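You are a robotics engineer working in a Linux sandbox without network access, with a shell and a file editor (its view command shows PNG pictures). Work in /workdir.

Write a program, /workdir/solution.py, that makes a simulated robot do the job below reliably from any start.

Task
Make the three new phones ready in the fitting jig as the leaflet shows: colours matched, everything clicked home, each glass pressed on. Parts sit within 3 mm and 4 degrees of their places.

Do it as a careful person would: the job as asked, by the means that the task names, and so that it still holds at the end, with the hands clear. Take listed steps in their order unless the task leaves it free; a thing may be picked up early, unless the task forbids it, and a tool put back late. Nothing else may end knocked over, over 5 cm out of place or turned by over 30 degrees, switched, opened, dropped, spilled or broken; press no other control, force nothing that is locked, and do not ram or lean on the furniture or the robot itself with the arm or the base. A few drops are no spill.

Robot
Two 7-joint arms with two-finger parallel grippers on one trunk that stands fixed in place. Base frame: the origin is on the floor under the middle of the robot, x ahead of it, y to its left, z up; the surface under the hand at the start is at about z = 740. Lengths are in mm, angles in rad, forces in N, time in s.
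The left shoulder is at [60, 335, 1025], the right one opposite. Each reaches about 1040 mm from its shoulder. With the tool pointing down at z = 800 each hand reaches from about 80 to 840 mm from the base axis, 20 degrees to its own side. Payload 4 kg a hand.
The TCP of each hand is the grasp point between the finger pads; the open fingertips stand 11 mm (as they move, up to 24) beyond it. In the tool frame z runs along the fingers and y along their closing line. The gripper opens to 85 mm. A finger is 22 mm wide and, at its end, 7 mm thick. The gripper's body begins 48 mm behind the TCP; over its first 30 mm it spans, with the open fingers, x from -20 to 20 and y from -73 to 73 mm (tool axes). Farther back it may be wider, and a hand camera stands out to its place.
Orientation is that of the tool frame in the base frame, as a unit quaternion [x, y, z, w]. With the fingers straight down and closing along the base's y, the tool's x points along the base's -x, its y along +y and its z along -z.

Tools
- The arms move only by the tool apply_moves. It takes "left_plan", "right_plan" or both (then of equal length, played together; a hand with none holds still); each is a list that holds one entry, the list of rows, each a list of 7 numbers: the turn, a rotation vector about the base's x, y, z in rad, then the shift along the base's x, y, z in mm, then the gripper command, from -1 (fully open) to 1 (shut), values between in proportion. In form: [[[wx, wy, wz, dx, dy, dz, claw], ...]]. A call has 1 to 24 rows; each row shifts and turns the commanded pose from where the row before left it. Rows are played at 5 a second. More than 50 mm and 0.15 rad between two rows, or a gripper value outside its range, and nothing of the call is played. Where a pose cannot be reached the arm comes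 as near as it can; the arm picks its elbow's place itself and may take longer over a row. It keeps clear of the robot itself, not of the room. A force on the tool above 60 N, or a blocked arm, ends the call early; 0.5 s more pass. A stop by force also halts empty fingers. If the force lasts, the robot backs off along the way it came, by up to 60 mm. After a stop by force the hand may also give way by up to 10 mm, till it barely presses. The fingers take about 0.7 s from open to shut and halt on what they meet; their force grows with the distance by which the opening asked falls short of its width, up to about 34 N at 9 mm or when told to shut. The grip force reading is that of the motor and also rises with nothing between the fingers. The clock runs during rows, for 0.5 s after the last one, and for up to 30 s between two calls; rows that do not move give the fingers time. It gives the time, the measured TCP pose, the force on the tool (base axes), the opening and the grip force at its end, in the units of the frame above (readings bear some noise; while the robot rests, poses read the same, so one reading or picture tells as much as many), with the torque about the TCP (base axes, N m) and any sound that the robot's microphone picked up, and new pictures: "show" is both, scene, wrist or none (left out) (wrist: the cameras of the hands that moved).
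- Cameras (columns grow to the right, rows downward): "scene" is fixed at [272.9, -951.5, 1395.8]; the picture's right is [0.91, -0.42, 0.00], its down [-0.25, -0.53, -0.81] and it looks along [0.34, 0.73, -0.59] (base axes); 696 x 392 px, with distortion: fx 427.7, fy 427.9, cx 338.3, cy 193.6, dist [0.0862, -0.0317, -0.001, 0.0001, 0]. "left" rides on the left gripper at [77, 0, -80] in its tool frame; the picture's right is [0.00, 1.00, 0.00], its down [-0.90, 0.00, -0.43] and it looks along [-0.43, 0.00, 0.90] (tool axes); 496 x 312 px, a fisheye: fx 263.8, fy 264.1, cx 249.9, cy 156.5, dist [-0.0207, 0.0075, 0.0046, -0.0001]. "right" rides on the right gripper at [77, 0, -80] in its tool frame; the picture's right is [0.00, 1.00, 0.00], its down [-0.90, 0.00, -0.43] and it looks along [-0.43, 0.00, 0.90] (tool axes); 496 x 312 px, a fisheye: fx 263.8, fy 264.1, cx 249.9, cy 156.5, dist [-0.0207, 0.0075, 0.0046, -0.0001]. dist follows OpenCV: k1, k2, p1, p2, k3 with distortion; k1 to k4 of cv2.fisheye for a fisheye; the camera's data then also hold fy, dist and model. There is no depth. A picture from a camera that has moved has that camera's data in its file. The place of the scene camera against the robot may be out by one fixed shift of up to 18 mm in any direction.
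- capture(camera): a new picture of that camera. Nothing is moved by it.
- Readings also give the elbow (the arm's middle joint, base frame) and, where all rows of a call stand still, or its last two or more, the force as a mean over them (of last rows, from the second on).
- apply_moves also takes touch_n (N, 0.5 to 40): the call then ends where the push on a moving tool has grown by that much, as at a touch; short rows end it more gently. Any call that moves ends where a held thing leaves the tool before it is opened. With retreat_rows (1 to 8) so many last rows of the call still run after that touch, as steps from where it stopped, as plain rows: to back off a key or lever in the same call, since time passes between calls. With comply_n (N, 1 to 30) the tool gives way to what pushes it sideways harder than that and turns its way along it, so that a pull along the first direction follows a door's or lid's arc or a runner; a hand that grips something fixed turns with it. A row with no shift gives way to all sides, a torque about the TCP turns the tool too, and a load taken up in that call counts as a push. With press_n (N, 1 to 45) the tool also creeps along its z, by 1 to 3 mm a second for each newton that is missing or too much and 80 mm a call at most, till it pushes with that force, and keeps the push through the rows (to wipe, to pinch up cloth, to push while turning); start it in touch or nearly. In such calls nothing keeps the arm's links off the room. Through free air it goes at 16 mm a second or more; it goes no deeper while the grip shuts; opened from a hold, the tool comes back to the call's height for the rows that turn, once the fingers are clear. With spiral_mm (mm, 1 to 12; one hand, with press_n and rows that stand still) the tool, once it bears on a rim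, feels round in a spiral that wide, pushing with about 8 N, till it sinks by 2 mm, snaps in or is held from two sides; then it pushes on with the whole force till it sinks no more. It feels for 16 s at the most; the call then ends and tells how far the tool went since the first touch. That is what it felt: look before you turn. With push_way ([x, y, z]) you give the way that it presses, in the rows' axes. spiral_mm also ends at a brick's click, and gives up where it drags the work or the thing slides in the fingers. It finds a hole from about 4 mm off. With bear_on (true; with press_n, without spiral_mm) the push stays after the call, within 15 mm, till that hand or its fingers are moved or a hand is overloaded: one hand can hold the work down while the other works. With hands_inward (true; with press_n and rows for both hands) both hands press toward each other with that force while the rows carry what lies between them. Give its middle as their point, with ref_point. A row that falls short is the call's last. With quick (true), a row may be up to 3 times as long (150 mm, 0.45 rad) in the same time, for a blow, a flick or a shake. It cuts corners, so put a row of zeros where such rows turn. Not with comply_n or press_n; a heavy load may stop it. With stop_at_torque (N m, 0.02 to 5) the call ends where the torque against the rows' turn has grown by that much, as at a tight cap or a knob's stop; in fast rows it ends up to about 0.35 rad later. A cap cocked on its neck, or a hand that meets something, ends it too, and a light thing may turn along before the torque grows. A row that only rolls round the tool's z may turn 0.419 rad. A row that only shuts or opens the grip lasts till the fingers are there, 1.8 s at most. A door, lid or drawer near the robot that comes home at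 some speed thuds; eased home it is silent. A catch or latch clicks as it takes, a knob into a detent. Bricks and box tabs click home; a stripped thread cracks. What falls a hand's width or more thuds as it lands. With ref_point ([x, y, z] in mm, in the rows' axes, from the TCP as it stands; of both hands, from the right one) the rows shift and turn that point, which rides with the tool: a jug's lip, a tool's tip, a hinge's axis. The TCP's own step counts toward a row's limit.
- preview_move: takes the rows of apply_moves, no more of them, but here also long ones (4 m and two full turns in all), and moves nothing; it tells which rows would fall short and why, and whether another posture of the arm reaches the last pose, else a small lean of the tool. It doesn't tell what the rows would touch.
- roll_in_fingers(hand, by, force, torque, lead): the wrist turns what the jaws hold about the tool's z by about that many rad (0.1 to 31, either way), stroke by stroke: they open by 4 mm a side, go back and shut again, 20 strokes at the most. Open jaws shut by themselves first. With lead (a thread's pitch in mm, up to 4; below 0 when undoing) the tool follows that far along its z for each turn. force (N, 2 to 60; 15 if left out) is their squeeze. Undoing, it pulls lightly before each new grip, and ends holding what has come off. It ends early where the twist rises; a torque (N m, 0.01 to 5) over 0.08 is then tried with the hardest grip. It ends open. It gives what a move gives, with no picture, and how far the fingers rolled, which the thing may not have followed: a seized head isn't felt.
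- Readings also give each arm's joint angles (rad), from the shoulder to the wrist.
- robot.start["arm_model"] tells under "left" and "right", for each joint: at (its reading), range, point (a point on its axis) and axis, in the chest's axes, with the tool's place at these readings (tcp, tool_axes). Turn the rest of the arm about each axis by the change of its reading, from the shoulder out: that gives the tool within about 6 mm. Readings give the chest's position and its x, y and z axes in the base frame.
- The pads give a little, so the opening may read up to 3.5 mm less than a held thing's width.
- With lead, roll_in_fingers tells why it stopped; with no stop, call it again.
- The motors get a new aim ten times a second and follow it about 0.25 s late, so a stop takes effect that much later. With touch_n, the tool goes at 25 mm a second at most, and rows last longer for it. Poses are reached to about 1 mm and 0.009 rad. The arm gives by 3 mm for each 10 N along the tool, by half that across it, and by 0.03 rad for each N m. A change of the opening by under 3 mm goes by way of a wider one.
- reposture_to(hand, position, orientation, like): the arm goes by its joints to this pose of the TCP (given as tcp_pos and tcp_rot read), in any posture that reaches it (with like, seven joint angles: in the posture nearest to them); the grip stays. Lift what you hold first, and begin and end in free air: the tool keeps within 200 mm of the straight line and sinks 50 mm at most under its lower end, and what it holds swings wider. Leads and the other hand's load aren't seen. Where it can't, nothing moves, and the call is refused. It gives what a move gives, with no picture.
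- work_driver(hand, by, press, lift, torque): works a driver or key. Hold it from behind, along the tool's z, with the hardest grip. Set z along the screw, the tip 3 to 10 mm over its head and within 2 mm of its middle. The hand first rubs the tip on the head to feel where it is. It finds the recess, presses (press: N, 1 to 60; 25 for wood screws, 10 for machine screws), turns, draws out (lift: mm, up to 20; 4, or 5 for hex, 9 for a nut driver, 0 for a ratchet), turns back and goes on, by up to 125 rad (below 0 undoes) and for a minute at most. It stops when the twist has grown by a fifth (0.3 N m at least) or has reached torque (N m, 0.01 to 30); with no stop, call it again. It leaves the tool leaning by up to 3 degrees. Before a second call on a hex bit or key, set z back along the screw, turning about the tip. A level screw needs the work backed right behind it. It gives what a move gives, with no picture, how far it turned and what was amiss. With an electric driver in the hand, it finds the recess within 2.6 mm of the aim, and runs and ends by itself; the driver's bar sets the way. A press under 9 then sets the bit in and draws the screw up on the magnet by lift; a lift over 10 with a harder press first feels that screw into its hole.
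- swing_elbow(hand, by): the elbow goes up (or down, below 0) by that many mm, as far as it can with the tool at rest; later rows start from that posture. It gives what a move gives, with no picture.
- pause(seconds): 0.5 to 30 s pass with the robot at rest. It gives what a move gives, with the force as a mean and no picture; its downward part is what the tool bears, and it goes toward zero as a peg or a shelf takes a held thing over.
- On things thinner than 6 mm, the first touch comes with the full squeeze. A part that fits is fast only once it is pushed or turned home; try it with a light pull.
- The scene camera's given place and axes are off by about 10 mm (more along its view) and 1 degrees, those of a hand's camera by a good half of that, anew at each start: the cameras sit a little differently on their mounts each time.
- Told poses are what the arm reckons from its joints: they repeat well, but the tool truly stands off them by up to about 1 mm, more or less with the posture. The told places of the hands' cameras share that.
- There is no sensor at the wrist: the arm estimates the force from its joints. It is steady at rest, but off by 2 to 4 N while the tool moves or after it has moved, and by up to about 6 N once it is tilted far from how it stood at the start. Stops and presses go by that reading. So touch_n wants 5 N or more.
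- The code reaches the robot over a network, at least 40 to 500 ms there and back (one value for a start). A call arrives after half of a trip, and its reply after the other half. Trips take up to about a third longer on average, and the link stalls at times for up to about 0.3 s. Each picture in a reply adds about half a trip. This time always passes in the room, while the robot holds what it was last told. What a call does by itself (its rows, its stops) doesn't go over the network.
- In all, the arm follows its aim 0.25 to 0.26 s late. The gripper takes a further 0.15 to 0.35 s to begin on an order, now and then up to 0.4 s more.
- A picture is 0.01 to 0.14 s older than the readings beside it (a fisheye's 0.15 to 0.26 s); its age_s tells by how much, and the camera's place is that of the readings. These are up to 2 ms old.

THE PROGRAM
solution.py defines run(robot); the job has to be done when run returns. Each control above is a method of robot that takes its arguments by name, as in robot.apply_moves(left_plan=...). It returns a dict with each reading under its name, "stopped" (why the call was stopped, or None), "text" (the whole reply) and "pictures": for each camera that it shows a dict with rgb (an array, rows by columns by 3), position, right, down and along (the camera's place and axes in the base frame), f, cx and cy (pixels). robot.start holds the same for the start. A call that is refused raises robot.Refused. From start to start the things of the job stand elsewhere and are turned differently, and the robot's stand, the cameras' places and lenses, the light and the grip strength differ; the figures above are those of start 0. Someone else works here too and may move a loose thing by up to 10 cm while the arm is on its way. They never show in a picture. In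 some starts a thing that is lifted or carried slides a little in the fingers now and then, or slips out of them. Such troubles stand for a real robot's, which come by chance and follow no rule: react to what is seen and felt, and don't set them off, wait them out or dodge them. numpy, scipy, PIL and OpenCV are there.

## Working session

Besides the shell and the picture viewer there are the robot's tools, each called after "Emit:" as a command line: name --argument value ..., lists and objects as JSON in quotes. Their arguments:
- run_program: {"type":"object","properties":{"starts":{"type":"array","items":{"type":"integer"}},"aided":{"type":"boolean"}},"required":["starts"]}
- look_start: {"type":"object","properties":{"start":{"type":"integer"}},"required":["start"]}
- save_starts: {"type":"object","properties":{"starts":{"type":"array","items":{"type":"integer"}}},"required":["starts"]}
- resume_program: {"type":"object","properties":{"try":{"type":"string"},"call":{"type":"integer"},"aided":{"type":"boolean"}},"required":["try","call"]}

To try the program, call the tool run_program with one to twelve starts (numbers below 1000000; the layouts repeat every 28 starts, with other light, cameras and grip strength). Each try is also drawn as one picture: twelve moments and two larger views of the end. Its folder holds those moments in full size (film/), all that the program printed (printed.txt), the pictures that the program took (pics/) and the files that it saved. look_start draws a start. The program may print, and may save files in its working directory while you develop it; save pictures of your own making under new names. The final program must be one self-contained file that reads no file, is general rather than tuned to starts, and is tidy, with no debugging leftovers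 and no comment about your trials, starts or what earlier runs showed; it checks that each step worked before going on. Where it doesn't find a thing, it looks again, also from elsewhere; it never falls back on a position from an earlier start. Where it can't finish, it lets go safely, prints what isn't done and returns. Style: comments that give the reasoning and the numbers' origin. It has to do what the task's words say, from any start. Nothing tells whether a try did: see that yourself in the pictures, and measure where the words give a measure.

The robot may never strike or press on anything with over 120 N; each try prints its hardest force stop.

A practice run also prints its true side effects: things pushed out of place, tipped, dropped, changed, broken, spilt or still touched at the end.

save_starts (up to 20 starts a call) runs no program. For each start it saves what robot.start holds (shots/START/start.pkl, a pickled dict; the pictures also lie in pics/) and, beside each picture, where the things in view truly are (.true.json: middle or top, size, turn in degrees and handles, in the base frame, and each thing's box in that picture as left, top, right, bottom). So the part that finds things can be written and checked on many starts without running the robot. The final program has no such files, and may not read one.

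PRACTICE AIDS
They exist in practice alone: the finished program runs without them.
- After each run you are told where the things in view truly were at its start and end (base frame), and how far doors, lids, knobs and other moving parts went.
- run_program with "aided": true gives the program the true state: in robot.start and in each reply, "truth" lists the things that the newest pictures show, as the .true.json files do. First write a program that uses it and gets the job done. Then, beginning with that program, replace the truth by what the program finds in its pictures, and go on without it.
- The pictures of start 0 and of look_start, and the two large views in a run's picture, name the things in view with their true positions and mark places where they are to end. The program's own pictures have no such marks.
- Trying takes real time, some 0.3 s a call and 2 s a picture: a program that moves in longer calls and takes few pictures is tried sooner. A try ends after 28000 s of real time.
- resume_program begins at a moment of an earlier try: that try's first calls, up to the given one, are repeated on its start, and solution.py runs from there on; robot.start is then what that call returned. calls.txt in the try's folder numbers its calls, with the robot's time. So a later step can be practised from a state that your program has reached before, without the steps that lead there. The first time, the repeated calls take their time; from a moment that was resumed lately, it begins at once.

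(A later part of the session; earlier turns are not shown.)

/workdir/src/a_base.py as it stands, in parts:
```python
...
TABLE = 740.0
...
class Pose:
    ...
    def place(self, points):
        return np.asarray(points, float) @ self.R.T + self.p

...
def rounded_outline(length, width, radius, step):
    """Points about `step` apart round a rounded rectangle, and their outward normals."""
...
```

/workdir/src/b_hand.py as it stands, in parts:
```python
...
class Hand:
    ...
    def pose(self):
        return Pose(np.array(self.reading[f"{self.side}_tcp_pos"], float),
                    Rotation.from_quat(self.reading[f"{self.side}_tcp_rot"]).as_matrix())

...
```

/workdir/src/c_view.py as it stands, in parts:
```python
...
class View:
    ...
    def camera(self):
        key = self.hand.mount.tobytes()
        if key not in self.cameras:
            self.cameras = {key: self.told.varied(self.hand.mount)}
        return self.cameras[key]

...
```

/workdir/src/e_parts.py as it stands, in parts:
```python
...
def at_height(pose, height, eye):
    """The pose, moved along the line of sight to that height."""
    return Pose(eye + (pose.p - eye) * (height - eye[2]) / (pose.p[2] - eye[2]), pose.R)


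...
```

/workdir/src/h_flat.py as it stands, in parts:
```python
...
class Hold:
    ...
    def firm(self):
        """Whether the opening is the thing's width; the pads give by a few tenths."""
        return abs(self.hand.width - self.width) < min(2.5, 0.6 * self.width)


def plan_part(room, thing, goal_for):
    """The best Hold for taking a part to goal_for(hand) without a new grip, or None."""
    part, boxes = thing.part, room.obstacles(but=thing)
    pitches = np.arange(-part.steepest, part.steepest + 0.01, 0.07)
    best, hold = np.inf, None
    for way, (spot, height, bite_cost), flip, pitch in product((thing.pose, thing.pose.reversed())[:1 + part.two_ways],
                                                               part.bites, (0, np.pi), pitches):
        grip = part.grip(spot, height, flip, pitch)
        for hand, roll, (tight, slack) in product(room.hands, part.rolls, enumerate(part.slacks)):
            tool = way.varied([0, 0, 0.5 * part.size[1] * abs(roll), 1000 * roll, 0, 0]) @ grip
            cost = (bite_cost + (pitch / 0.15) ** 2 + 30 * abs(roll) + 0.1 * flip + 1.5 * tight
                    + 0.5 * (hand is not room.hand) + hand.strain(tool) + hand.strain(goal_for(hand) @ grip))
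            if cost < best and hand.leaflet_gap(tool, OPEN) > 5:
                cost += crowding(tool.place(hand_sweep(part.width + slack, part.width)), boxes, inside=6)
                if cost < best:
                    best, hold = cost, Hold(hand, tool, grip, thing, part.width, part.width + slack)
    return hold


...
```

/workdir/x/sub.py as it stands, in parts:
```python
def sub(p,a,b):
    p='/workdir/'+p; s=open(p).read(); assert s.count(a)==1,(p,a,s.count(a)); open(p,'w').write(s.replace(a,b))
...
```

```bash
cd /workdir && cat src/e_parts.py && cat t35.py && cat t36.py
```

```text
# ---------------------------------------------------------------- the flat parts

# How far a guessed pose may be off along and about its axes, in mm and mrad.
LEVEL = (6, 6, 0.05, 0.5, 0.5, 100)    # lying flat at a known height
LOOSE = (6, 6, 8, 80, 80, 100)
SLID = (4, 0.3, 3, 3, 60, 10)          # between the fingers, it can only slide along the pads
STEP = 2.0                             # mm between the points of a chart that is searched


def rounded_distance(points, length, width, radius):
    """The distance of points from a rounded rectangle's outline, below 0 inside it."""
    q = abs(points[..., :2]) - [length / 2 - radius, width / 2 - radius]
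    return np.linalg.norm(np.maximum(q, 0), axis=-1) + np.minimum(q.max(-1), 0) - radius


def likeliest(fits):
    """Of several fits, each a pose and its share of the edges, the best."""
    return max(fits, key=lambda fit: fit[1])


def over_jig(hand, point):
    return (abs(hand.jig.local(point)[:2]) < np.divide(JIG_SIZE, 2)).all()


def mean_at(view, feature, pose, points, mean=np.mean):
    """The feature's mean over those of a thing's points that the picture shows, or nan."""
    value, seen = view.chart(feature, pose.place(points))
    return mean(value[seen]) if seen.any() else np.nan


def at_height(pose, height, eye):
    """The pose, moved along the line of sight to that height."""
    return Pose(eye + (pose.p - eye) * (height - eye[2]) / (pose.p[2] - eye[2]), pose.R)


def box(pose, x, y, half_x, half_y, top):
    """An obstacle, given in a thing's frame: middle, yaw, half sizes and the top's height."""
    slope = half_x * abs(pose.R[2, 0]) + half_y * abs(pose.R[2, 1])
    middle = pose.place([x, y, top])
    return [middle[0], middle[1], pose.yaw, half_x, half_y, middle[2] + slope]


class Part:
    """A flat part. Its frame lies in the middle of its underside, x along its length.

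    size: length, width, height, corner radius. rest: how high its stand holds it over the
    table. seat: how high it lies over the jig's top once it is home. least: the lowest score
    of its pattern that is worth a closer look.
    """
    two_ways = False                   # whether it fits turned end for end
    bites = ((0.0, 1.5, 0.0),)         # grips: where along it, the tips' height over its underside, cost
    slacks = (14.0, 7.0)               # how much wider than it they come down: as a rule, and at least
    squeeze = 0.0                      # the opening asked for; 0 is the hardest grip
    steepest = 0.28                    # the tool's pitch at which the pads still get a good hold
    rolls = (0.0,)                     # leaning across a low part, the upper finger would miss it
    hover = 16.0                       # how high over its goal it is looked at in the fingers
    snaps, push = True, 16.0           # whether it clicks home, and the force to press it with
    astride = 0.0                      # the opening of the empty fingers as they push on it

    @property
    def width(self):
        return self.size[1]

    def grip(self, spot, height, flip, pitch):
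        """The tool's pose in the part's frame; the lower corner of the fingers is at that height."""
        axes = tool_axes(flip, -pitch * Y)
        tips = np.array([spot, 0, height + FINGER_HALF * abs(np.sin(pitch))])
        return Pose(tips - tip_reach(self.width) * axes[:, 2], axes)

    def boxes(self, pose):
        return [box(pose, 0, 0, self.size[0] / 2, self.size[1] / 2, self.size[2])]

    def stand(self, pose):
        """Its share of the stand under it, half a pitch (85) to each side: a plate with two rails."""
        return [box(pose, 0, 0, 55, 42, -7), box(pose, -30, 0, 3, 42, 0), box(pose, 30, 0, 3, 42, 0)]

    def pattern(self, distance):
        """Where the feature is high and where low, by the distance from the outline."""
        return (distance > -14) & (distance < -1.5), (distance > 1.5) & (distance < 6)

    def spot(self, source, centre, reach, height):
        """Rough poses at that height, each after its score, from a match every 7.5 degrees."""
        grid = level_grid([*centre[:2], height + self.size[2]], *np.add(reach, 76), STEP)
        value, seen = source.chart(self.feature, grid)
        seen = seen.astype(np.float32)
        best, best_yaw = np.zeros(seen.shape), np.zeros(seen.shape)
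        patch = level_grid([0, 0, 0], 76, 76, STEP)
        for yaw in np.arange(24) * np.pi / 24 - np.pi / 2:
            distance = rounded_distance(patch @ turn(Z * yaw), *self.size[:2], self.size[3])
            score = 0
            for zone, sign in zip(self.pattern(distance), (1, -1)):
                kernel = (zone / zone.sum()).astype(np.float32)
                cover, total = (cv2.filter2D(image, -1, kernel, borderType=cv2.BORDER_CONSTANT)
                                for image in (seen, value * seen))
                score = score + np.where(cover > 0.7, sign * total / np.maximum(cover, 0.7), -9)
            best_yaw[score > best] = yaw
            best = np.maximum(best, score)
        found = []
        while best.max() > self.least and len(found) < 12:
            at = np.unravel_index(best.argmax(), best.shape)
            found.append((best[at], Pose.level(*grid[at][:2], height, best_yaw[at])))
            best[flat_distance(grid, grid[at]) < 45] = 0
        return found

    def lying(self, rough, view):
        """Level poses that look like a rough one in the picture, at the heights where it may lie flat."""
        heights = [JIG_TOP + self.seat] if over_jig(view.hand, rough.p) else {TABLE, TABLE + self.rest}
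        return [at_height(Pose.level(*rough.p, rough.yaw), height, view.camera.p) for height in heights]

    def slide(self, starts, view):
        """The best fit near one of these poses that keeps its height and its tilt."""
        fits = []
        for x, y in ((0, 0), (5, 0), (-5, 0), (0, 11), (0, -11), (11, 0), (-11, 0)):    # past look-alike edges
            fits += [fit_edges(self, start.varied([x, y, 0, 0, 0, 0]), [view], LEVEL) for start in starts]
            if likeliest(fits)[1] > 0.88:
                break
        return likeliest(fits)

    def fit(self, rough, view):
        """The exact pose near a rough one, and the share of the edges that bear it out.

        One picture tells height and tilt poorly, so they are freed only on clear evidence.
        """
        level, share = self.slide(self.lying(rough, view), view)
        if share > 0.8:
            return level, share
        free, better = likeliest(fit_edges(self, start, [view], LOOSE) for start in (rough, level))
        return (free, better) if better > share + 0.15 and self.can_lie(free) else (level, share)

    def triangulate(self, pose, views):
        """The same from two pictures, which tell the height to about 2 mm."""
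        free, share = likeliest(fit_edges(self, at_height(pose, pose.p[2] + rise, views[0].camera.p), views, LOOSE)
                                for rise in (0, -7, 7, -14, 14))
        level = min(self.lying(free, views[0]), key=lambda start: abs(start.p[2] - free.p[2]))
        level, its_share = fit_edges(self, level, views, LEVEL)
        flat = abs(level.p[2] - free.p[2]) < 2.5 and (free.tilt < 0.05 or its_share > share - 0.15)
        if flat or free.p[2] < TABLE + 3 or its_share > share or not self.can_lie(free):
            return level, its_share
        return free, share

    def refit(self, pose, view):
        """Bring up to date a pose whose height and tilt are known."""
        return self.slide([pose], view)

    def can_lie(self, pose):
        """Whether it is over the table, with its lowest corner no higher than a finished phone."""
        corners = pose.place(rounded_outline(*self.size[:2], 1.0, 200.0)[0])
        return pose.p[2] > TABLE - 6 and corners[:, 2].min() < TABLE + 28

    def likeness(self, view, pose):
        """How well the thing's shade suits such a part, from 0 to 1; other things have its outline too."""
        return 1.0

    def settle(self, rough, view, unmarked=0.49):
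        """As fit, with x toward the part's far end. A thing counts for less without its marks."""
        pose, share = self.fit(rough, view)
        share *= max(np.nan_to_num(self.likeness(view, pose)), 0.3)
        if self.two_ways:
            return pose, share
        ahead, behind = np.nan_to_num([self.mark(view, way) for way in (pose, pose.reversed())])
        return pose if ahead > behind else pose.reversed(), share * (1 if abs(ahead - behind) > 0.25 else unmarked)

    def in_hand(self, expected, view):
        """Where the part truly is between the fingers; None if it isn't seen there."""
        fits = [fit_edges(self, expected, [view], spread, radii) for spread, radii in
                (((4, 0.3, 0.05, 0.5, 0.5, 5), (6, 4, 3, 2)), (SLID, (6, 4, 3, 2)), (SLID, (20, 12, 7, 4, 3, 2)))]
        pose, share = likeliest((pose, share - 0.08 * k) for k, (pose, share) in enumerate(fits))
        return pose if share > 0.35 else None


class Case(Part):
    """A tray with a gap in each long wall, a camera hole and an eyelet at its far end."""
    size, rest, seat, least = (127.0, 62.0, 7.0, 9.5), 0.0, 0.0, 0.55
    bites, squeeze = ((-27.0, 1.5, 0.0), (27.0, 1.5, 0.0)), 56.0    # beside the gaps, and gently
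    snaps, push = False, 8.0                      # it only lies between the bay's brackets
    EYELET = np.array([72.5, 12.0, 6.0])

    def __init__(self, colour):
        self.name, self.feature = f"{colour} case", colour

    def boxes(self, pose):
        return [box(pose, 0, 0, 63.5, 31, 1.5), box(pose, *self.EYELET[:2], 6, 6, 6),
                *(box(pose, 62 * end, 0, 2, 31, 7) for end in (1, -1)),
                *(box(pose, 39 * end, 29.5 * side, 24.5, 2, 7) for end, side in product((1, -1), repeat=2))]

    def edges(self, eye):
        points, normals = rounded_outline(126.5, 61.8, 9.5, 2.5)    # its rim and foot are rounded off
        whole = (abs(points[:, 0]) > 17) & ((abs(points[:, 0]) < 60) | (abs(points[:, 1]) < 4)
                                            | (points[:, 0] * points[:, 1] < 0))
        return [wall_edge(self.feature, points[whole], normals[whole], 1.3, 6.8, eye)]

    def mark(self, view, pose):
        ring = [self.EYELET - Z + 4.5 * heading(a) for a in np.arange(8) * np.pi / 4]
        hole = [(x, -14, 1) for x in range(32, 46, 2)]
        return np.nanmean([mean_at(view, self.feature, pose, ring),
                           1 - mean_at(view, self.feature, pose, hole), 0.0]) * 1.5


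class Phone(Part):
    """Its black face ends 0.8 inside the frame; the home bar is at its near end."""
    name, feature = "phone", "dark"
    size, rest, seat, least = (122.0, 57.0, 8.3, 7.5), 11.0, 1.5, 0.5
    push = 22.0                        # it snaps at about 10 N; the reading may be 5 too high

    def edges(self, eye):
        points, normals = rounded_outline(120.5, 55.3, 7, 2.5)
        return [Edge("dark", points + self.size[2] * Z, normals, least=0.2)]

    def likeness(self, view, pose):
        # Its face has up to 0.3 of the table's brightness, the stand inside a bumper about 0.5.
        face = level_grid([0, 0, self.size[2]], 50, 20, 5.0)
        return ramp(np.exp(mean_at(view, "light", pose, face, np.median)), 0.5, 0.3)

    def mark(self, view, pose):
        bar = np.array([(-55, y, self.size[2]) for y in range(-5, 6)])
        light = {d: mean_at(view, "light", pose, bar + d * X) for d in (-3.5, -1, 0, 1, 4)}
        return max(light[-1], light[0], light[1]) - max(light[-3.5], light[4])


class Bumper(Part):
    """A white frame, 3.8 wide."""
    name, feature, two_ways = "bumper", "light", True
    size, rest, seat, least = (127.0, 62.0, 5.0, 9.0), 11.0, 7.0, 0.25
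    # It is so low that the fingers reach under it where they can; the case's gaps leave room for that.
    bites, squeeze = ((0.0, -2.0, 0.0), (0.0, 0.5, 1.0), (-18.0, 0.5, 2.5), (18.0, 0.5, 2.5)), 56.0
    astride = 52.0                     # a fingertip on each long rail

    def pattern(self, distance):
        return abs(distance + 2) < 2, (abs(distance + 2) > 4.5) & (abs(distance + 2) < 8)

    def edges(self, eye):
        points, normals = rounded_outline(126.7, 61.8, 9, 3.0)
        # Its walls lie in shade, so the bright band ends short of their foot.
        return [wall_edge("light", points, normals, 2.0, 5.0, eye, least=0.12),
                wall_edge("light", points - 3.8 * normals, -normals, 3.5, 4.7, eye, least=0.12)]

    def likeness(self, view, pose):
        # It is brighter than the table and has no colour, unlike the rim of a case with a phone in it.
        rim = rounded_outline(123, 58, 7.0, 6.0)[0] + self.size[2] * Z
        light, saturation = (mean_at(view, name, pose, rim, np.median) for name in ("light", "saturation"))
        return ramp(np.exp(light), 0.55, 0.9) * ramp(saturation, 0.3, 0.15)


class Glass(Part):
    """Clear but for a pale border; its orange tab is a plate with an upright fin to grip."""
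    name, feature, two_ways = "glass", "orange", True
    size, rest, seat = (117.0, 52.0, 19.0, 5.0), 8.0, 9.8
    width, bites, steepest, slacks = 2.0, ((0.0, 4.0, 0.0),), 0.42, (28.0,)
    rolls = (0.0, -0.08, 0.08, -0.16, 0.16, -0.24, 0.24)    # the pads set the fin straight
    hover = 65.0                       # any lower, its border and the bumper's rim run together
    snaps, push, astride = False, 25.0, 24.0      # a fingertip each side of the tab's plate

    class Tab:
        @staticmethod
        def edges(eye):
            plate = box_edge("orange", (-15, -8, 0.7), (15, 8, 1.7), eye, 1.5)
            fin = box_edge("orange", (-15, -1, 1.7), (15, 1, 19), eye, 1.5)
            # Where the one stands before the other, orange meets orange and shows no edge.
            behind = eye + (fin.points - eye) * ((eye[2] - 1.7) / (eye[2] - fin.points[:, 2]))[:, None]
            share = eye[1] / (eye[1] - plate.points[:, 1] + 1e-6)
            before = eye + (plate.points - eye) * share[:, None]
            return [plate.only((share > 1) | (abs(before[:, 0]) > 16) | (abs(before[:, 2] - 10) > 10)),
                    fin.only((abs(behind[:, 0]) > 16) | (abs(behind[:, 1]) > 9))]

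    def boxes(self, pose):
        return [box(pose, 0, 0, 58.5, 26, 1.7), box(pose, 0, 0, 15, 2, 19)]

    def stand(self, pose):
        return [box(pose, 0, 0, 64, 40, 0)]

    def edges(self, eye):
        points, normals = rounded_outline(115.5, 50, 4.5, 3.5)
        return [*self.Tab.edges(eye), Edge("light", points + 0.7 * Z, normals, line=True, least=0.04)]

    def spot(self, source, centre, reach, height):
        grid = level_grid([*centre[:2], height + 4], *reach, 1.0)
        orange, seen = source.chart("orange", grid)
        _, _, stats, middles = cv2.connectedComponentsWithStats(((orange > 0.5) & seen).astype(np.uint8))
        # The plate alone covers 480 square mm, and with the fin seen aslant up to twice that.
        return [(-abs(np.log(area / 650)), Pose.level(*(grid[0, 0] + [row, column, -4])))
                for area, (column, row) in zip(stats[1:, cv2.CC_STAT_AREA], middles[1:]) if 200 < area < 2000]

    def fit(self, rough, view):
        # The tab first: the border is faint, and the print on the stand looks much like it.
        starts = [rough.varied([0, 0, 0, 0, 0, 1000 * k * np.pi / 6]) for k in range(6)]
        pose, share = likeliest(fit_edges(self.Tab, start, [view], (6, 6, 4, 30, 30, 300), (8, 5, 3, 2))
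                                for start in starts)
        if not over_jig(view.hand, pose.p):            # a bumper's rim looks like the border too
            pose = fit_edges(self, pose, [view], (2, 2, 3, 50, 50, 40), (6, 4, 3, 2))[0]
        # The stand's print fakes up to 5 degrees of pitch; the fingers set a small tilt right.
        if pose.tilt < 0.11:
            level = min(self.lying(pose, view), key=lambda start: abs(start.p[2] - pose.p[2]))
            near = abs(level.p[2] - pose.p[2]) < 2
            pose = fit_edges(self.Tab, level, [view], LEVEL, (3, 2))[0] if near else Pose.level(*pose.p, pose.yaw)
        return pose, share * self.can_lie(pose)

    refit = fit                        # the tab, standing up, shows its height in one picture


def parts_for(colour):
    """What goes into a bay, in the leaflet's order."""
    return Case(colour), Phone(), Bumper(), Glass()
exec(open('x/load.py').read())
np.set_printoptions(precision=2)
H,V=load('runs/030_start22'); room=room_of(H,V[:24]); room.hand=H['right']
g=Glass(); room.search(g); print([t.pose.p for t in room.loose])
th=max(room.loose,key=lambda t:t.pose.p[0])
def show(tag):
    hold=plan_part(room,th,lambda h:room.bay(h,'green',g))
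    print(tag,th.pose.p,'yaw %.1f'%np.degrees(th.pose.yaw),'normal',th.pose.R[:,2],'own',th.pose.R[2,:2], None if hold is None else (hold.tool.p,hold.tool.R[:,2],(th.pose.inverse()@hold.tool).R[:,2],np.array(hold.hand.wrist(hold.tool))))
    return hold
for n in (103,104): find_again(room,th,V[n]); hold=show(n)
pose,share=g.refit(th.pose,V[105]); change=pose@th.pose.inverse(); print(share,np.array(hold.hand.wrist(change@hold.tool)))
th.pose=pose; show(105)
tile([crop(V[n],pose.p,110,1.8,[(pose.place(rounded_outline(117,52,5,6)[0]),(0,255,255))],text=str(n)) for n in (103,104,105)],3)
exec(open('x/load.py').read())
np.set_printoptions(precision=2)
H,V=load('runs/030_start20'); room=room_of(H,V[:24]); room.hand=H['right']
for part in [Case(k) for k in COLOURS]+[Bumper(),Phone(),Glass()]: room.search(part)
print(np.array(room.stands)); print([(t.part.name,t.pose.p,t.pose.yaw,t.pose.tilt) for t in room.loose if t.part.name=='glass'])
W=V[31:34]; strap=room.straps['blue']; P,s=find_button(W,'blue',np.array([664,-282,750.]),75); strap.pose=P
patches=room.strap_patches(Survey(W),'blue',P.p,(100,100)); strap.cord=np.concatenate([P.p[None],*(p for _,p in patches[:2])])
hold,goal=plan_button(room,'blue',lambda h:in_holder(room,h,'blue')); print(hold.tool.p,hold.opening,hold.grip.p)
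tips=hold.tool.place(hand_hull(hold.opening)[:56]); print(tips[:,2].min())
tile([crop(V[n],P.p,100,1.9,[(tips,(0,255,255))],text=str(n)) for n in (31,32,33,34)],4)
```

```bash
cd /workdir && cat src/a_base.py src/b_hand.py
```

```text
"""Make three phones ready in the fitting jig, in the order of the leaflet.

The leaflet's steps: cases into the bays of their colour (eyelet away from the
robot), phones into the cases, bumpers onto the phones, glasses into the bumpers,
and each strap's button into the eyelet of the case of its colour.

Everything is found with the hand cameras, whose mounts are first calibrated on
the jig. Each part is looked at right before it is gripped, again in the fingers
before it is set down, and once more after it has been let go.

Lengths are in mm, angles in rad, forces in N. Sizes of things were measured in
close pictures and by touch; those of the robot come from its description.
"""
import re
from dataclasses import dataclass, replace
from functools import cache, cached_property
from itertools import cycle, permutations, product

import cv2
import numpy as np
from scipy.spatial.transform import Rotation

TABLE = 740.0
X, Y, Z = np.eye(3)


class Setback(Exception):
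    """A step did not work out; the caller looks again and tries anew."""


class FellShort(Setback):
    """A hand did not get to its goal, though nothing stopped it."""


# ---------------------------------------------------------------- geometry

def unit(v):
    return v / np.maximum(np.linalg.norm(v, axis=-1, keepdims=True), 1e-9)


def turn(vector):
    return Rotation.from_rotvec(vector).as_matrix()


def wrap(angle):
    return (angle + np.pi) % (2 * np.pi) - np.pi


def ramp(value, zero, one):
    return np.clip((value - zero) / (one - zero), 0, 1).astype(np.float32)


def heading(angle):
    return np.array([np.cos(angle), np.sin(angle), 0.0])


def swing(a, b):
    """The shortest rotation vector that takes direction a to direction b."""
    return unit(np.cross(a, b)) * angle_between(a, b)


def angle_between(a, b):
    return float(np.arctan2(np.linalg.norm(np.cross(a, b)), a @ b))


def flat_distance(a, b):
    return np.linalg.norm((np.asarray(a) - b)[..., :2], axis=-1)


@dataclass
class Pose:
    """A frame: its origin p and its axes, the columns of R. Both may be arrays of many."""
    p: np.ndarray
    R: np.ndarray

    @staticmethod
    def level(x, y, z, yaw=0.0):
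        return Pose(np.array([x, y, z], float), turn(Z * yaw))

    def __matmul__(self, other):
        return Pose((self.R @ other.p[..., None])[..., 0] + self.p, self.R @ other.R)

    def __getitem__(self, index):
        return Pose(self.p[index], self.R[index])

    def place(self, points):
        return np.asarray(points, float) @ self.R.T + self.p

    def local(self, points):
        return (np.asarray(points, float) - self.p) @ self.R

    def inverse(self):
        return Pose(-self.p @ self.R, self.R.T)

    def shifted(self, by):
        return Pose(self.p + by, self.R)

    def raised(self, by):
        return self.shifted(Z * by)

    def varied(self, six):
        """Shifted (mm) and turned (mrad) along its own axes."""
        return self @ Pose(np.asarray(six[:3], float), turn(np.asarray(six[3:6]) / 1000))

    def reversed(self):
        return Pose(self.p, self.R @ turn(Z * np.pi))

    @property
    def yaw(self):
        return float(np.arctan2(self.R[1, 0], self.R[0, 0]))

    @property
    def tilt(self):
        return angle_between(Z, self.R[:, 2])


def rounded_outline(length, width, radius, step):
    """Points about `step` apart round a rounded rectangle, and their outward normals."""
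    a, b = length / 2 - radius, width / 2 - radius
    points, normals = [], []
    for k, corner in enumerate([(a, b), (-a, b), (-a, -b), (a, -b)]):
        corner = np.array([*corner, 0.0])
        count = max(1, round(radius * np.pi / 2 / step))
        for t in (np.arange(count) + 0.5) / count:
            normals.append(heading((k + t) * np.pi / 2))
            points.append(corner + radius * normals[-1])
        side = 2 * (b if k % 2 else a)
        count = round(side / step)
        for t in (np.arange(count) + 0.5) / max(count, 1):
            normals.append(heading((k + 1) * np.pi / 2))
            points.append(corner + radius * normals[-1] + t * side * heading((k + 2) * np.pi / 2))
    return np.array(points), np.array(normals)


# ---------------------------------------------------------------- the hands

DOWN = np.diag([-1.0, 1.0, -1.0])      # fingers down, closing along y, camera toward the robot
CAMERA_IN_TOOL = np.array([77.0, 0.0, -80.0])
OPEN = 85.0
REST = np.zeros(6)                     # a row that stands still
FINGER_HALF = 11.0
# Link lengths, from the joint axes in the arm's model. Stretched, the first two make 735;
# the arm stops a little before that, and its force estimate needs a bent elbow.
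UPPER_ARM, FOREARM, WRIST_TO_TCP = 421.0, 314.5, 309.5
WRIST_SPAN = (300.0, 712.0)
WRIST_BEND = 1.95                      # the sixth joint ends at 2.04
WRIST_ROLL = 3.35                      # the last joint ends at 3.05; tool upright, the elbow's swing adds to it
POSTURE = [-0.6, 0.45, -0.3, 1.5, 0.1, 1.2, 2.8]    # either arm's joints at its side: elbow up, hand down
LEAFLET_HALF, LEAFLET_LEAN = 210.0, 0.54            # half its width; how far it leans back per mm up


def tip_reach(opening):
    """How far the fingertips stand beyond the TCP; they swing out as they shut."""
    return float(np.interp(opening, [0, 14, 28, 40, 50, 62, 75, 85],
                           [23.9, 24.2, 23.6, 22.4, 20.8, 18.2, 14.6, 11.0]))


@cache
def hand_hull(opening):
    """Points round the fingers, the gripper's body, the wrist and the camera, in the tool frame."""
    inner, tip = opening / 2, tip_reach(opening)
    corners = [(x, y, z) for x in np.linspace(-FINGER_HALF, FINGER_HALF, 7)
               for y, z in ((inner, tip), (inner + 3.5, tip), (inner + 7, tip), (inner + 14, tip - 12))]
    body = (18, inner + 32, tip - 45), (20, 73, -48), (40, 73, -80), (48, 48, -130), (50, 50, -220)
    corners += [(x * end, y, z) for end in (1, -1) for x, y, z in body]
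    corners += [(98, 25, -65), (65, 25, -60)]
    return np.array([(x, y * side, z) for x, y, z in corners for side in (1, -1)], float)


@cache
def hand_sweep(opening, width):
    """The same for all the room that the fingers take up as they shut."""
    return np.concatenate([hand_hull(stage) for stage in (opening, (opening + width) / 2, width)])


def tool_axes(yaw, lean=(0.0, 0.0, 0.0)):
    return turn(lean) @ turn(Z * yaw) @ DOWN


def yaw_and_lean(axes):
    """The inverse of tool_axes."""
    lean = swing(-Z, axes[:, 2])
    upright = turn(-lean) @ axes @ DOWN
    return float(np.arctan2(upright[1, 0], upright[0, 0])), lean


class Ear:
    """Notes the joints that are made: a part snaps as it goes home, and pops if it comes off."""

    def __init__(self):
        self.sounds = []

    def note(self, reply):
        heard = "".join(line for line in reply["text"].splitlines() if line.startswith("heard"))
        self.sounds += re.findall("snap|pop", heard)
        return reply

    @property
    def joints(self):
        return self.sounds.count("snap") - self.sounds.count("pop")


class Hand:
    """One arm. It keeps the commanded pose, since every row counts on from that."""

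    def __init__(self, robot, side, ear):
        self.robot, self.side, self.ear = robot, side, ear
        self.sign = 1 if side == "left" else -1
        self.shoulder = np.array([60.0, 335.0 * self.sign, 1025.0])
        self.reading = robot.start
        self.mount = np.zeros(6)       # the camera's offset from its told place, mm and mrad
        self.white = None              # the table's colour as this camera shows it
        self.leaflet = None            # the middle of the leaflet's foot, once that is known
        self.jig = None                # the jig as this arm reckons it; its own errors cancel
        self.opening = OPEN
        self.load = None               # what the fingers hold
        self.resync()

    # -- readings

    @property
    def pose(self):
        return Pose(np.array(self.reading[f"{self.side}_tcp_pos"], float),
                    Rotation.from_quat(self.reading[f"{self.side}_tcp_rot"]).as_matrix())

    @property
    def width(self):
        return float(self.reading[f"{self.side}_gripper_width"])

    @property
    def force(self):
        return np.array(self.reading[f"{self.side}_wrist_force"], float)

    @property
    def joints(self):
        return self.reading[f"{self.side}_joint angles"]

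    @property
    def tangled(self):
        """Whether the shoulder or the wrist has flipped over, into a posture that soon runs into a joint's end."""
        _, shoulder, swivel, _, twist, bend, _ = self.joints
        return shoulder < 0 or abs(swivel) > 1.8 or abs(twist) > 2.7 or bend < 0

    def resync(self):
        """Take the measured pose for the commanded one; true in free air only."""
        self.aim = self.pose
        rough = self.middle_yaw(self.aim) - self.sign * self.joints[6]
        self.yaw = rough + wrap(yaw_and_lean(self.aim.R)[0] - rough)    # whole turns included

    def look(self):
        return View(self.ear.note(self.robot.capture(camera=self.side))["pictures"][self.side], self)

    # -- what the arm can reach

    def bearing(self, point):
        return float(np.arctan2(*(point - self.shoulder)[1::-1]))

    def wrist(self, pose):
        """With the elbow up: the distance from shoulder to wrist, and the wrist's bend, roll and twist."""
        axis = pose.R[..., 2]
        span = pose.p - WRIST_TO_TCP * axis - self.shoulder
        length = np.linalg.norm(span, axis=-1, keepdims=True)
        along = (UPPER_ARM ** 2 - FOREARM ** 2 + length ** 2) / (2 * length)
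        up = unit(Z - span * span[..., 2:] / length ** 2)
        forearm = unit(span - span / length * along - up * np.sqrt(np.maximum(UPPER_ARM ** 2 - along ** 2, 0)))
        hinge = unit(np.cross(forearm, axis))
        bend, twist = (np.arccos(np.clip((a * b).sum(-1), -1, 1))
                       for a, b in ((forearm, axis), (hinge, unit(np.cross(Z, span)))))
        x, y, _ = np.moveaxis((hinge[..., None, :] @ pose.R)[..., 0, :], -1, 0)
        return length[..., 0], bend, np.arctan2(-self.sign * x, -y), twist

    def strain(self, pose):
        """A cost that grows toward the arm's limits, and is endless out of its reach."""
        length, bend, roll, twist = self.wrist(pose)
        # Near zero bend the wrist's joints line up and would have to spin round; past it they flip.
        fine = (WRIST_SPAN[0] < length) & (length < WRIST_SPAN[1]) & (0.3 < bend) & (bend < WRIST_BEND) & (twist < 2.3)
        # A leaning tool's roll changes by up to 0.3 as it is raised, so it keeps further from the joint's end.
        leaning = ramp(pose.R[..., 2, 2], -0.92, -0.7)
        cost = (ramp(length, 690, 712) ** 2 + ramp(bend, 0.55, 0.3) ** 2 + 4 * ramp(twist, 1.3, 2.3)
                + 0.7 * ramp(abs(roll), 2.9, np.pi) + 4 * leaning * ramp(abs(roll), 2.6, 3.0))
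        return np.where(fine, 0.7 * cost, np.inf)

    def leaflet_gap(self, pose, opening):
        """The room left between the hand and the leaflet."""
        if self.leaflet is None:
            return np.inf
        x, y, z = self.leaflet.local(pose.place(hand_hull(opening))).T
        return np.maximum((LEAFLET_LEAN * z - x) / np.hypot(1, LEAFLET_LEAN), abs(y) - LEAFLET_HALF).min()

    def drawn_in(self, pose):
        """The pose, moved toward the shoulder till it is in reach and off the leaflet."""
        inward = -heading(self.bearing(pose.p))
        while ((self.wrist(pose)[0] > WRIST_SPAN[1] - 1 or self.leaflet_gap(pose, self.opening) < 10)
               and flat_distance(pose.p, self.shoulder) > 300):
            pose = pose.shifted(3 * inward)
        return pose

    def leaning_out(self, pose):
        """The pose, leaning about the TCP as far as it takes to reach it."""
        about = np.cross(heading(self.bearing(pose.p)), Z)
        for _ in range(10):
            if self.wrist(pose)[0] > WRIST_SPAN[1] - 1:
                pose = Pose(pose.p, turn(0.03 * about) @ pose.R)
        return self.drawn_in(pose)

    def middle_yaw(self, pose):
        """The yaw at which, in that place and with that lean, the last joint is in the middle of its range."""
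        middle = self.bearing(pose.p) + self.sign * np.pi
        return middle + wrap(yaw_and_lean(pose.R)[0] + self.sign * self.wrist(pose)[2] - middle)

    def wound_yaw(self, pose):
        """The pose's yaw, with as many whole turns as keep the last joint in its range."""
        (yaw, lean), middle = yaw_and_lean(pose.R), self.middle_yaw(pose)
        return yaw if abs(yaw - middle) < WRIST_ROLL and np.linalg.norm(lean) < 0.45 else middle + wrap(yaw - middle)

    def easy_yaw(self, point):
        """The yaw nearest to zero that leaves the last joint short of its end."""
        return self.sign * max(0.0, self.sign * self.bearing(point) + 0.15)

    # -- moves

    def play(self, rows, **options):
        """Play rows of (turn, shift) with the present opening, 24 to a call."""
        claw = 1 - 2 * self.opening / OPEN
        for first in range(0, len(rows), 24):
            plan = [[*map(float, row), claw] for row in rows[first:first + 24]]
            self.reading = self.ear.note(self.robot.apply_moves(**{f"{self.side}_plan": [plan]}, **options))
            if self.reading["stopped"]:
                break
        return self.reading["stopped"]

    def way_to(self, goal, step, yaw=None):
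        """Poses from the commanded one to goal, and the last one's yaw; yaw and lean change evenly."""
        near = self.yaw if yaw is None else yaw
        yaw = near + wrap(yaw_and_lean(goal.R)[0] - near)
        lean_from, lean_to = yaw_and_lean(self.aim.R)[1], yaw_and_lean(goal.R)[1]
        turning = np.hypot(yaw - self.yaw, np.linalg.norm(lean_to - lean_from))
        count = int(np.ceil(max(np.linalg.norm(goal.p - self.aim.p) / step, turning / 0.125, 1)))
        return [Pose(self.aim.p + t * (goal.p - self.aim.p),
                     tool_axes(self.yaw + t * (yaw - self.yaw), lean_from + t * (lean_to - lean_from)))
                for t in np.arange(1, count + 1) / count], yaw

    def rows_to(self, goal, step, yaw=None):
        poses, self.yaw = self.way_to(goal, step, yaw)
        rows = [[*Rotation.from_matrix(after.R @ before.R.T).as_rotvec(), *(after.p - before.p)]
                for before, after in zip([self.aim] + poses, poses)]
        self.aim = goal
        return rows

    def glide(self, rows):
        """Play rows through free air, and check that the hand got there."""
        stopped = self.play(rows)
        miss = self.aim.inverse() @ self.pose
        self.resync()
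        if stopped:
            raise Setback(f"the {self.side} hand was stopped on its way ({stopped})")
        if np.linalg.norm(miss.p) > 5 or Rotation.from_matrix(miss.R).magnitude() > 0.04:
            raise FellShort(f"the {self.side} hand fell short of its goal")

    def move(self, goal, step=45.0):
        """A short straight move."""
        self.glide(self.rows_to(goal, step) + [REST])

    def home_in(self, goal):
        """The same, and then once more to take up the 1 mm or so that the arm lags by."""
        self.move(goal, 20.0)
        self.move(goal)

    def route(self, goal, height):
        """Rows that go up to `height` if the hand is lower, across while it turns, and down to the goal.

        The arm follows 0.25 s late, so it rests for a row at each corner.
        """
        rows, yaw = [], self.wound_yaw(goal)
        if self.aim.p[2] < height - 5:
            rows += self.rows_to(self.drawn_in(self.aim.raised(height - self.aim.p[2])), 30) + [REST]
        above = self.drawn_in(goal.raised(height - goal.p[2])) if goal.p[2] < height - 5 else goal
        if min(self.leaflet_gap(pose, self.opening) for pose in self.way_to(above, 20, yaw)[0]) < 5:
            # Turning, the camera sweeps a circle of 100 mm; that is done well before the leaflet.
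            for pose, its_yaw in ((self.aim, None), (above, yaw)):
                back = min(self.leaflet.p[0] - 120 - pose.p[0], 0)
                rows += self.rows_to(pose.shifted(back * X), 45, its_yaw) + [REST]
        rows += self.rows_to(above, 45, yaw) + [REST]
        if above is not goal:
            rows += self.rows_to(goal, 30) + [REST]
        return rows

    def travel(self, goal, height):
        """Take that route; where a joint comes to its end on it, once more from a fresh posture."""
        if self.tangled:
            self.untangle()
        try:
            self.glide(self.route(goal, height))
        except FellShort:
            self.untangle()
            self.glide(self.route(goal, height))

    def untangle(self):
        """Rise well clear, and go to the side by the joints, into the usual posture."""
        if abs(self.joints[6]) > 2.9:      # with the last joint at its end the hand could hardly rise
            self.play([[*(-0.1 * np.sign(self.joints[6]) * self.sign * self.pose.R[:, 2]), 0, 0, 0]] * 3)
            self.resync()
        if self.aim.p[2] < 930:
            self.play(self.rows_to(self.drawn_in(self.aim.raised(940 - self.aim.p[2])), 30) + [REST])
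        self.reading = self.ear.note(self.robot.reposture_to(
            hand=self.side, position=self.parked.p.tolist(), like=POSTURE,
            orientation=Rotation.from_matrix(self.parked.R).as_quat().tolist()))
        self.resync()

    def set_opening(self, opening):
        self.opening = opening
        self.play([REST])
        return self.width

    def descend(self, goal, touch=6.0, step=1.5):
        """Creep to goal till something is touched. Gives how much of the way was left."""
        way = unit(goal.p - self.aim.p)
        if self.play(self.rows_to(goal, step), touch_n=touch):
            self.aim = goal.shifted(way * ((self.pose.p - goal.p) @ way))
        return float((goal.p - self.pose.p) @ way)

    def press(self, force, rows=5, **options):
        """Push down, then take the push off, lest the fingers jump as they open. Lift next.

        Pressing straight down, the arm also pushes outward with a third of the force, so it is
        aimed inward by as much. It gives by 0.6 mm a newton.
        """
        way = unit(-Z - heading(self.bearing(self.pose.p)) / 3)
        self.play([REST] * rows, press_n=force, push_way=way.tolist(), **options)
        push = self.force[2]
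        if push > 6:
            self.play([[0, 0, 0, *(-0.6 * (push - 3) * way / 3)]] * 3 + [REST])

    def lift(self, by):
        """Straight up from wherever a press or a stop has left the hand."""
        count = int(np.ceil(by / 15))
        rows = [[0, 0, 0, 0, 0, by / count]] * count + [REST]
        stopped = self.play(rows)
        if stopped and self.load is None:      # what both fingertips have pushed on counts as held
            stopped = self.play(rows)
        self.resync()
        if stopped:
            raise Setback(f"the {self.side} hand was stopped as it rose ({stopped})")

    @property
    def parked(self):
        """Out to its own side, clear of the other arm's work, and so far out that the upper arm is not upright."""
        spot = np.array([450.0, 600.0 * self.sign, 1000.0])
        return Pose(spot, tool_axes(self.easy_yaw(spot)))

    def park(self):
        if np.linalg.norm(self.aim.p - self.parked.p) > 10:
            self.travel(self.parked, 900.0)

    def view_pose(self, target, height, back=0.3, aside=0.0, yaw=None):
        """A pose with the camera `height` over target, and back * height short of it.

        With the fingers straight down the camera looks 0.44 rad ahead, and what lies
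        between -0.15 and 0.6 rad is clear of the fingers. For far things the tool leans.
        """
        yaw = self.easy_yaw(target) if yaw is None else yaw
        outward = heading(self.bearing(target))
        for lean in (0.0, 0.08, 0.16, 0.24):
            camera = target + height * (Z - back * heading(yaw) + aside * heading(yaw + np.pi / 2) - lean * outward)
            axes = tool_axes(yaw, lean * np.cross(outward, Z))
            pose = Pose(camera - axes @ CAMERA_IN_TOOL, axes)
            if self.strain(pose) < np.inf:
                break
        return self.drawn_in(pose)
```

```bash
cd /workdir && cp -r src x/src_ctx11 && python3 t35.py; grep -v "stops so far" runs/030_start22/printed.txt | head -40; cat x/load.py
```

```text
[array([ 846.52, -475.96,  740.  ]), array([ 754.28, -350.3 ,  744.64]), array([ 750.92, -269.65,  744.66])]
103 [ 841.87 -475.87  741.05] yaw 53.5 normal [ 0.13 -0.04  0.99] own [-0.04  0.13] None
104 [ 845.59 -476.39  740.  ] yaw 53.3 normal [ 0. -0.  1.] own [0. 0.] (array([ 838.02, -474.92,  774.65]), array([ 0.27, -0.03, -0.96]), array([ 0.14, -0.24, -0.96]), array([707.65,   1.04,   1.14,   0.03]))
1.0169491525423728 [755.28   1.52   1.15   0.04]
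105 [ 841.33 -476.75  739.37] yaw 54.1 normal [ 0.14 -0.05  0.99] own [-0.05  0.14] None
import glob,pickle,os,sys,time
exec(''.join(open(f).read() for f in sorted(glob.glob('/workdir/src/[a-z]_*.py'))))
np.set_printoptions(precision=1,suppress=True,linewidth=170)
class _R: pass
def load(d,only=None):
    D=[pickle.load(open(f,'rb')) for f in sorted(glob.glob(d+'/p[0-9]*.pkl'))]
    H={};V=[]
    for n,x in enumerate(D):
        s=x['side']
        if s not in H:
            r=_R(); r.start=x['reading']; h=H[s]=Hand(r,s,Ear())
            last=[y for y in D if y['side']==s][-1]
            h.mount,h.white=last['mount'],last['white']; h.jig=last['jig'] and Pose(*last['jig'])
            if h.jig: h.leaflet=Pose.level(h.jig.p[0]+195,h.jig.p[1],TABLE)
        H[s].reading=x['reading']; v=View(x['pic'],H[s]); v.tag=x['tag']; v.truth=x['truth'] or []; v.by=x['by']; v.n=n; v.time=x['reading']['time']; V.append(v)
    return H,V
RUNS=sorted(glob.glob('/workdir/runs/01[23]_start*'))
def bgr(v,gain=1.0): return np.clip(v.picture['rgb'][:,:,::-1]*(gain*140/v.hand.white[::-1]),0,255).astype(np.uint8).copy()
def tile(ims,cols,out='/workdir/v/m.png'):
    h=max(i.shape[0] for i in ims); w=max(i.shape[1] for i in ims); rows=(len(ims)+cols-1)//cols
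    M=np.zeros((rows*h,cols*w,3),np.uint8)
    for k,i in enumerate(ims):
        if i.ndim==2: i=cv2.cvtColor(i.astype(np.uint8),cv2.COLOR_GRAY2BGR)
        M[k//cols*h:k//cols*h+i.shape[0],k%cols*w:k%cols*w+i.shape[1]]=i
    cv2.imwrite(out,M)
def crop(v,p,half=40,scale=3,pts=(),gain=1.0,text=None):
    c=v.project(np.array(p,float)); im=bgr(v,gain)
    M=np.array([[-scale,0,scale*(half+c[0])],[0,-scale,scale*(half+c[1])]],float)
    n=int(2*half*scale); o=cv2.warpAffine(im,M,(n,n),flags=cv2.INTER_CUBIC)
    for P,col in pts:
        uv=P if P.shape[-1]==2 else v.project(P)
        for u in uv@M[:,:2].T+M[:,2]: cv2.circle(o,(int(u[0]*8),int(u[1]*8)),6,col,-1,cv2.LINE_AA,3)
    if text: cv2.putText(o,text,(2,12),0,0.42,(0,255,255),1)
    return o
def mosaic(V,step=1.5,z=745):
    G=level_grid([590,-60,z],310,640,step); best=np.full(G.shape[:2],1e9); out=np.zeros(G.shape,np.uint8)
    for v in V:
        uv=v.project(G); d=np.linalg.norm(G-v.camera.p,axis=-1); d[sample(v.clear,uv)<0.99]=1e9
        m=d<best; out[m]=sample(bgr(v),uv)[m]; best=np.minimum(best,d)
    return out[::-1,::-1].copy()
def room_of(H,V):
    room=Room.__new__(Room); room.hands=[H['left'],H['right']]; room.hand=H['left']; room.ear=Ear(); room.earlier=0; room.rounds=0
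    room.stands,room.loose,room.blanks=[],[],[]; room.straps={c:Strap(c) for c in COLOURS}; room.seated={c:[] for c in COLOURS}
    cal=[v for v in V if 'calibrate' in v.by]; sv=[v for v in V if v.tag=='survey' or 'sweep' in v.by][:10]
    room.survey=Survey(sv); room.bays=dict(zip(COLOURS,BAYS)); room.holder=find_holder(cal); l=find_leaflet(cal+sv,room.holder)
    for h in room.hands: h.leaflet=h.jig@l
    return room
```

```bash
cd /workdir && cat x/sub.py && python3 - <<'EOF'
exec(open('x/sub.py').read())
E,H,I,J,G='src/e_parts.py','src/h_flat.py','src/i_straps.py','src/j_job.py','src/g_room.py'
sub(E,"""    width, bites, steepest, slacks = 2.0, ((0.0, 4.0, 0.0),), 0.42, (28.0,)
    rolls = (0.0, -0.08, 0.08, -0.16, 0.16, -0.24, 0.24)    # the pads set the fin straight
""","""    width, bites, steepest, slacks = 2.0, ((0.0, 4.0, 0.0),), 0.63, (28.0,)
    rolls = np.arange(-5, 6) * 0.08    # the pads set the fin straight
""")
sub(E,"""        return pose, share * self.can_lie(pose)

    refit""","""        sunk = TABLE - self.corners(pose)[:, 2].min()
        return at_height(pose, pose.p[2] + max(sunk, 0), view.camera.p), share * self.can_lie(pose)

    refit""")
sub(E,"""    def can_lie(self, pose):
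        \"\"\"Whether it is over the table, with its lowest corner no higher than a finished phone.\"\"\"
        corners = pose.place(rounded_outline(*self.size[:2], 1.0, 200.0)[0])
        return pose.p[2] > TABLE - 6 and corners[:, 2].min() < TABLE + 28
""","""    def lowest(self, pose):
        \"\"\"How high its lowest corner is over the table.\"\"\"
        return pose.place(rounded_outline(*self.size[:2], 1.0, 200.0)[0])[:, 2].min() - TABLE

    def can_lie(self, pose):
        \"\"\"Whether it is over the table, with its lowest corner no higher than a finished phone.\"\"\"
        return pose.p[2] > TABLE - 6 and self.lowest(pose) < 28
""")
sub(E,"""        sunk = TABLE - self.corners(pose)[:, 2].min()
        return at_height(pose, pose.p[2] + max(sunk, 0), view.camera.p), share * self.can_lie(pose)
""","""        return at_height(pose, pose.p[2] - min(self.lowest(pose), 0), view.camera.p), share * self.can_lie(pose)
""")
sub(H,"""        return abs(self.hand.width - self.width) < min(2.5, 0.6 * self.width)""","""        return abs(self.hand.width - self.width) < 2.5 and self.hand.width > 0.4 * self.width""")
sub(H,"""            cost = (bite_cost + (pitch / 0.15) ** 2 + 30 * abs(roll) + 0.1 * flip + 1.5 * tight
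                    + 0.5""","""            cost = (bite_cost + (pitch / 0.15) ** 2 + 30 * abs(roll) + (roll / 0.2) ** 4 + 0.1 * flip + 1.5 * tight
                    + room.misgiving(tool) + 0.5""")
EOF
grep -n "room.misgiving" -A3 src/h_flat.py; grep -n "truth\|glass" runs/030_start22/*.txt | tail -5; ls runs/030_start22 | head -20
```

```text
def sub(p,a,b):
    p='/workdir/'+p; s=open(p).read(); assert s.count(a)==1,(p,a,s.count(a)); open(p,'w').write(s.replace(a,b))
def between(p,a,b,new):
    p='/workdir/'+p; s=open(p).read(); assert s.count(a)==1,(p,a,s.count(a)); i=s.index(a); j=s.index(b,i) if b else len(s); open(p,'w').write(s[:i]+new+s[j:])
35:                    + room.misgiving(tool) + 0.5 * (hand is not room.hand) + hand.strain(tool) + hand.strain(goal_for(hand) @ grip))
36-            if cost < best and hand.leaflet_gap(tool, OPEN) > 5:
37-                cost += crowding(tool.place(hand_sweep(part.width + slack, part.width)), boxes, inside=6)
38-                if cost < best:
runs/030_start22/log.txt:254:== glass -> green t=2274.7 pic 245
runs/030_start22/log.txt:255:   p245 find True glass [ 845.7 -476.7  740. ] y53.6 t0.0 
runs/030_start22/log.txt:258:   p247 misfit 0.9 goal [621.8  35.7 761.8] y0.3 t0.0 glass [621.3  36.1 761.8] y0.7 t0.0 
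runs/030_start22/log.txt:259:   p248 misfit 1.0 goal [620.3 -64.8 761.8] y0.2 t0.0 glass [620.3 -64.1 761.8] y0.4 t0.0 
runs/030_start22/log.txt:260:Not done: the glass of the green bay is not fitted.
calls.txt
film
film.png
log.txt
p000.pkl
p001.pkl
p002.pkl
p003.pkl
p004.pkl
p005.pkl
p006.pkl
p007.pkl
p008.pkl
p009.pkl
p010.pkl
p011.pkl
p012.pkl
p013.pkl
p014.pkl
p015.pkl
```

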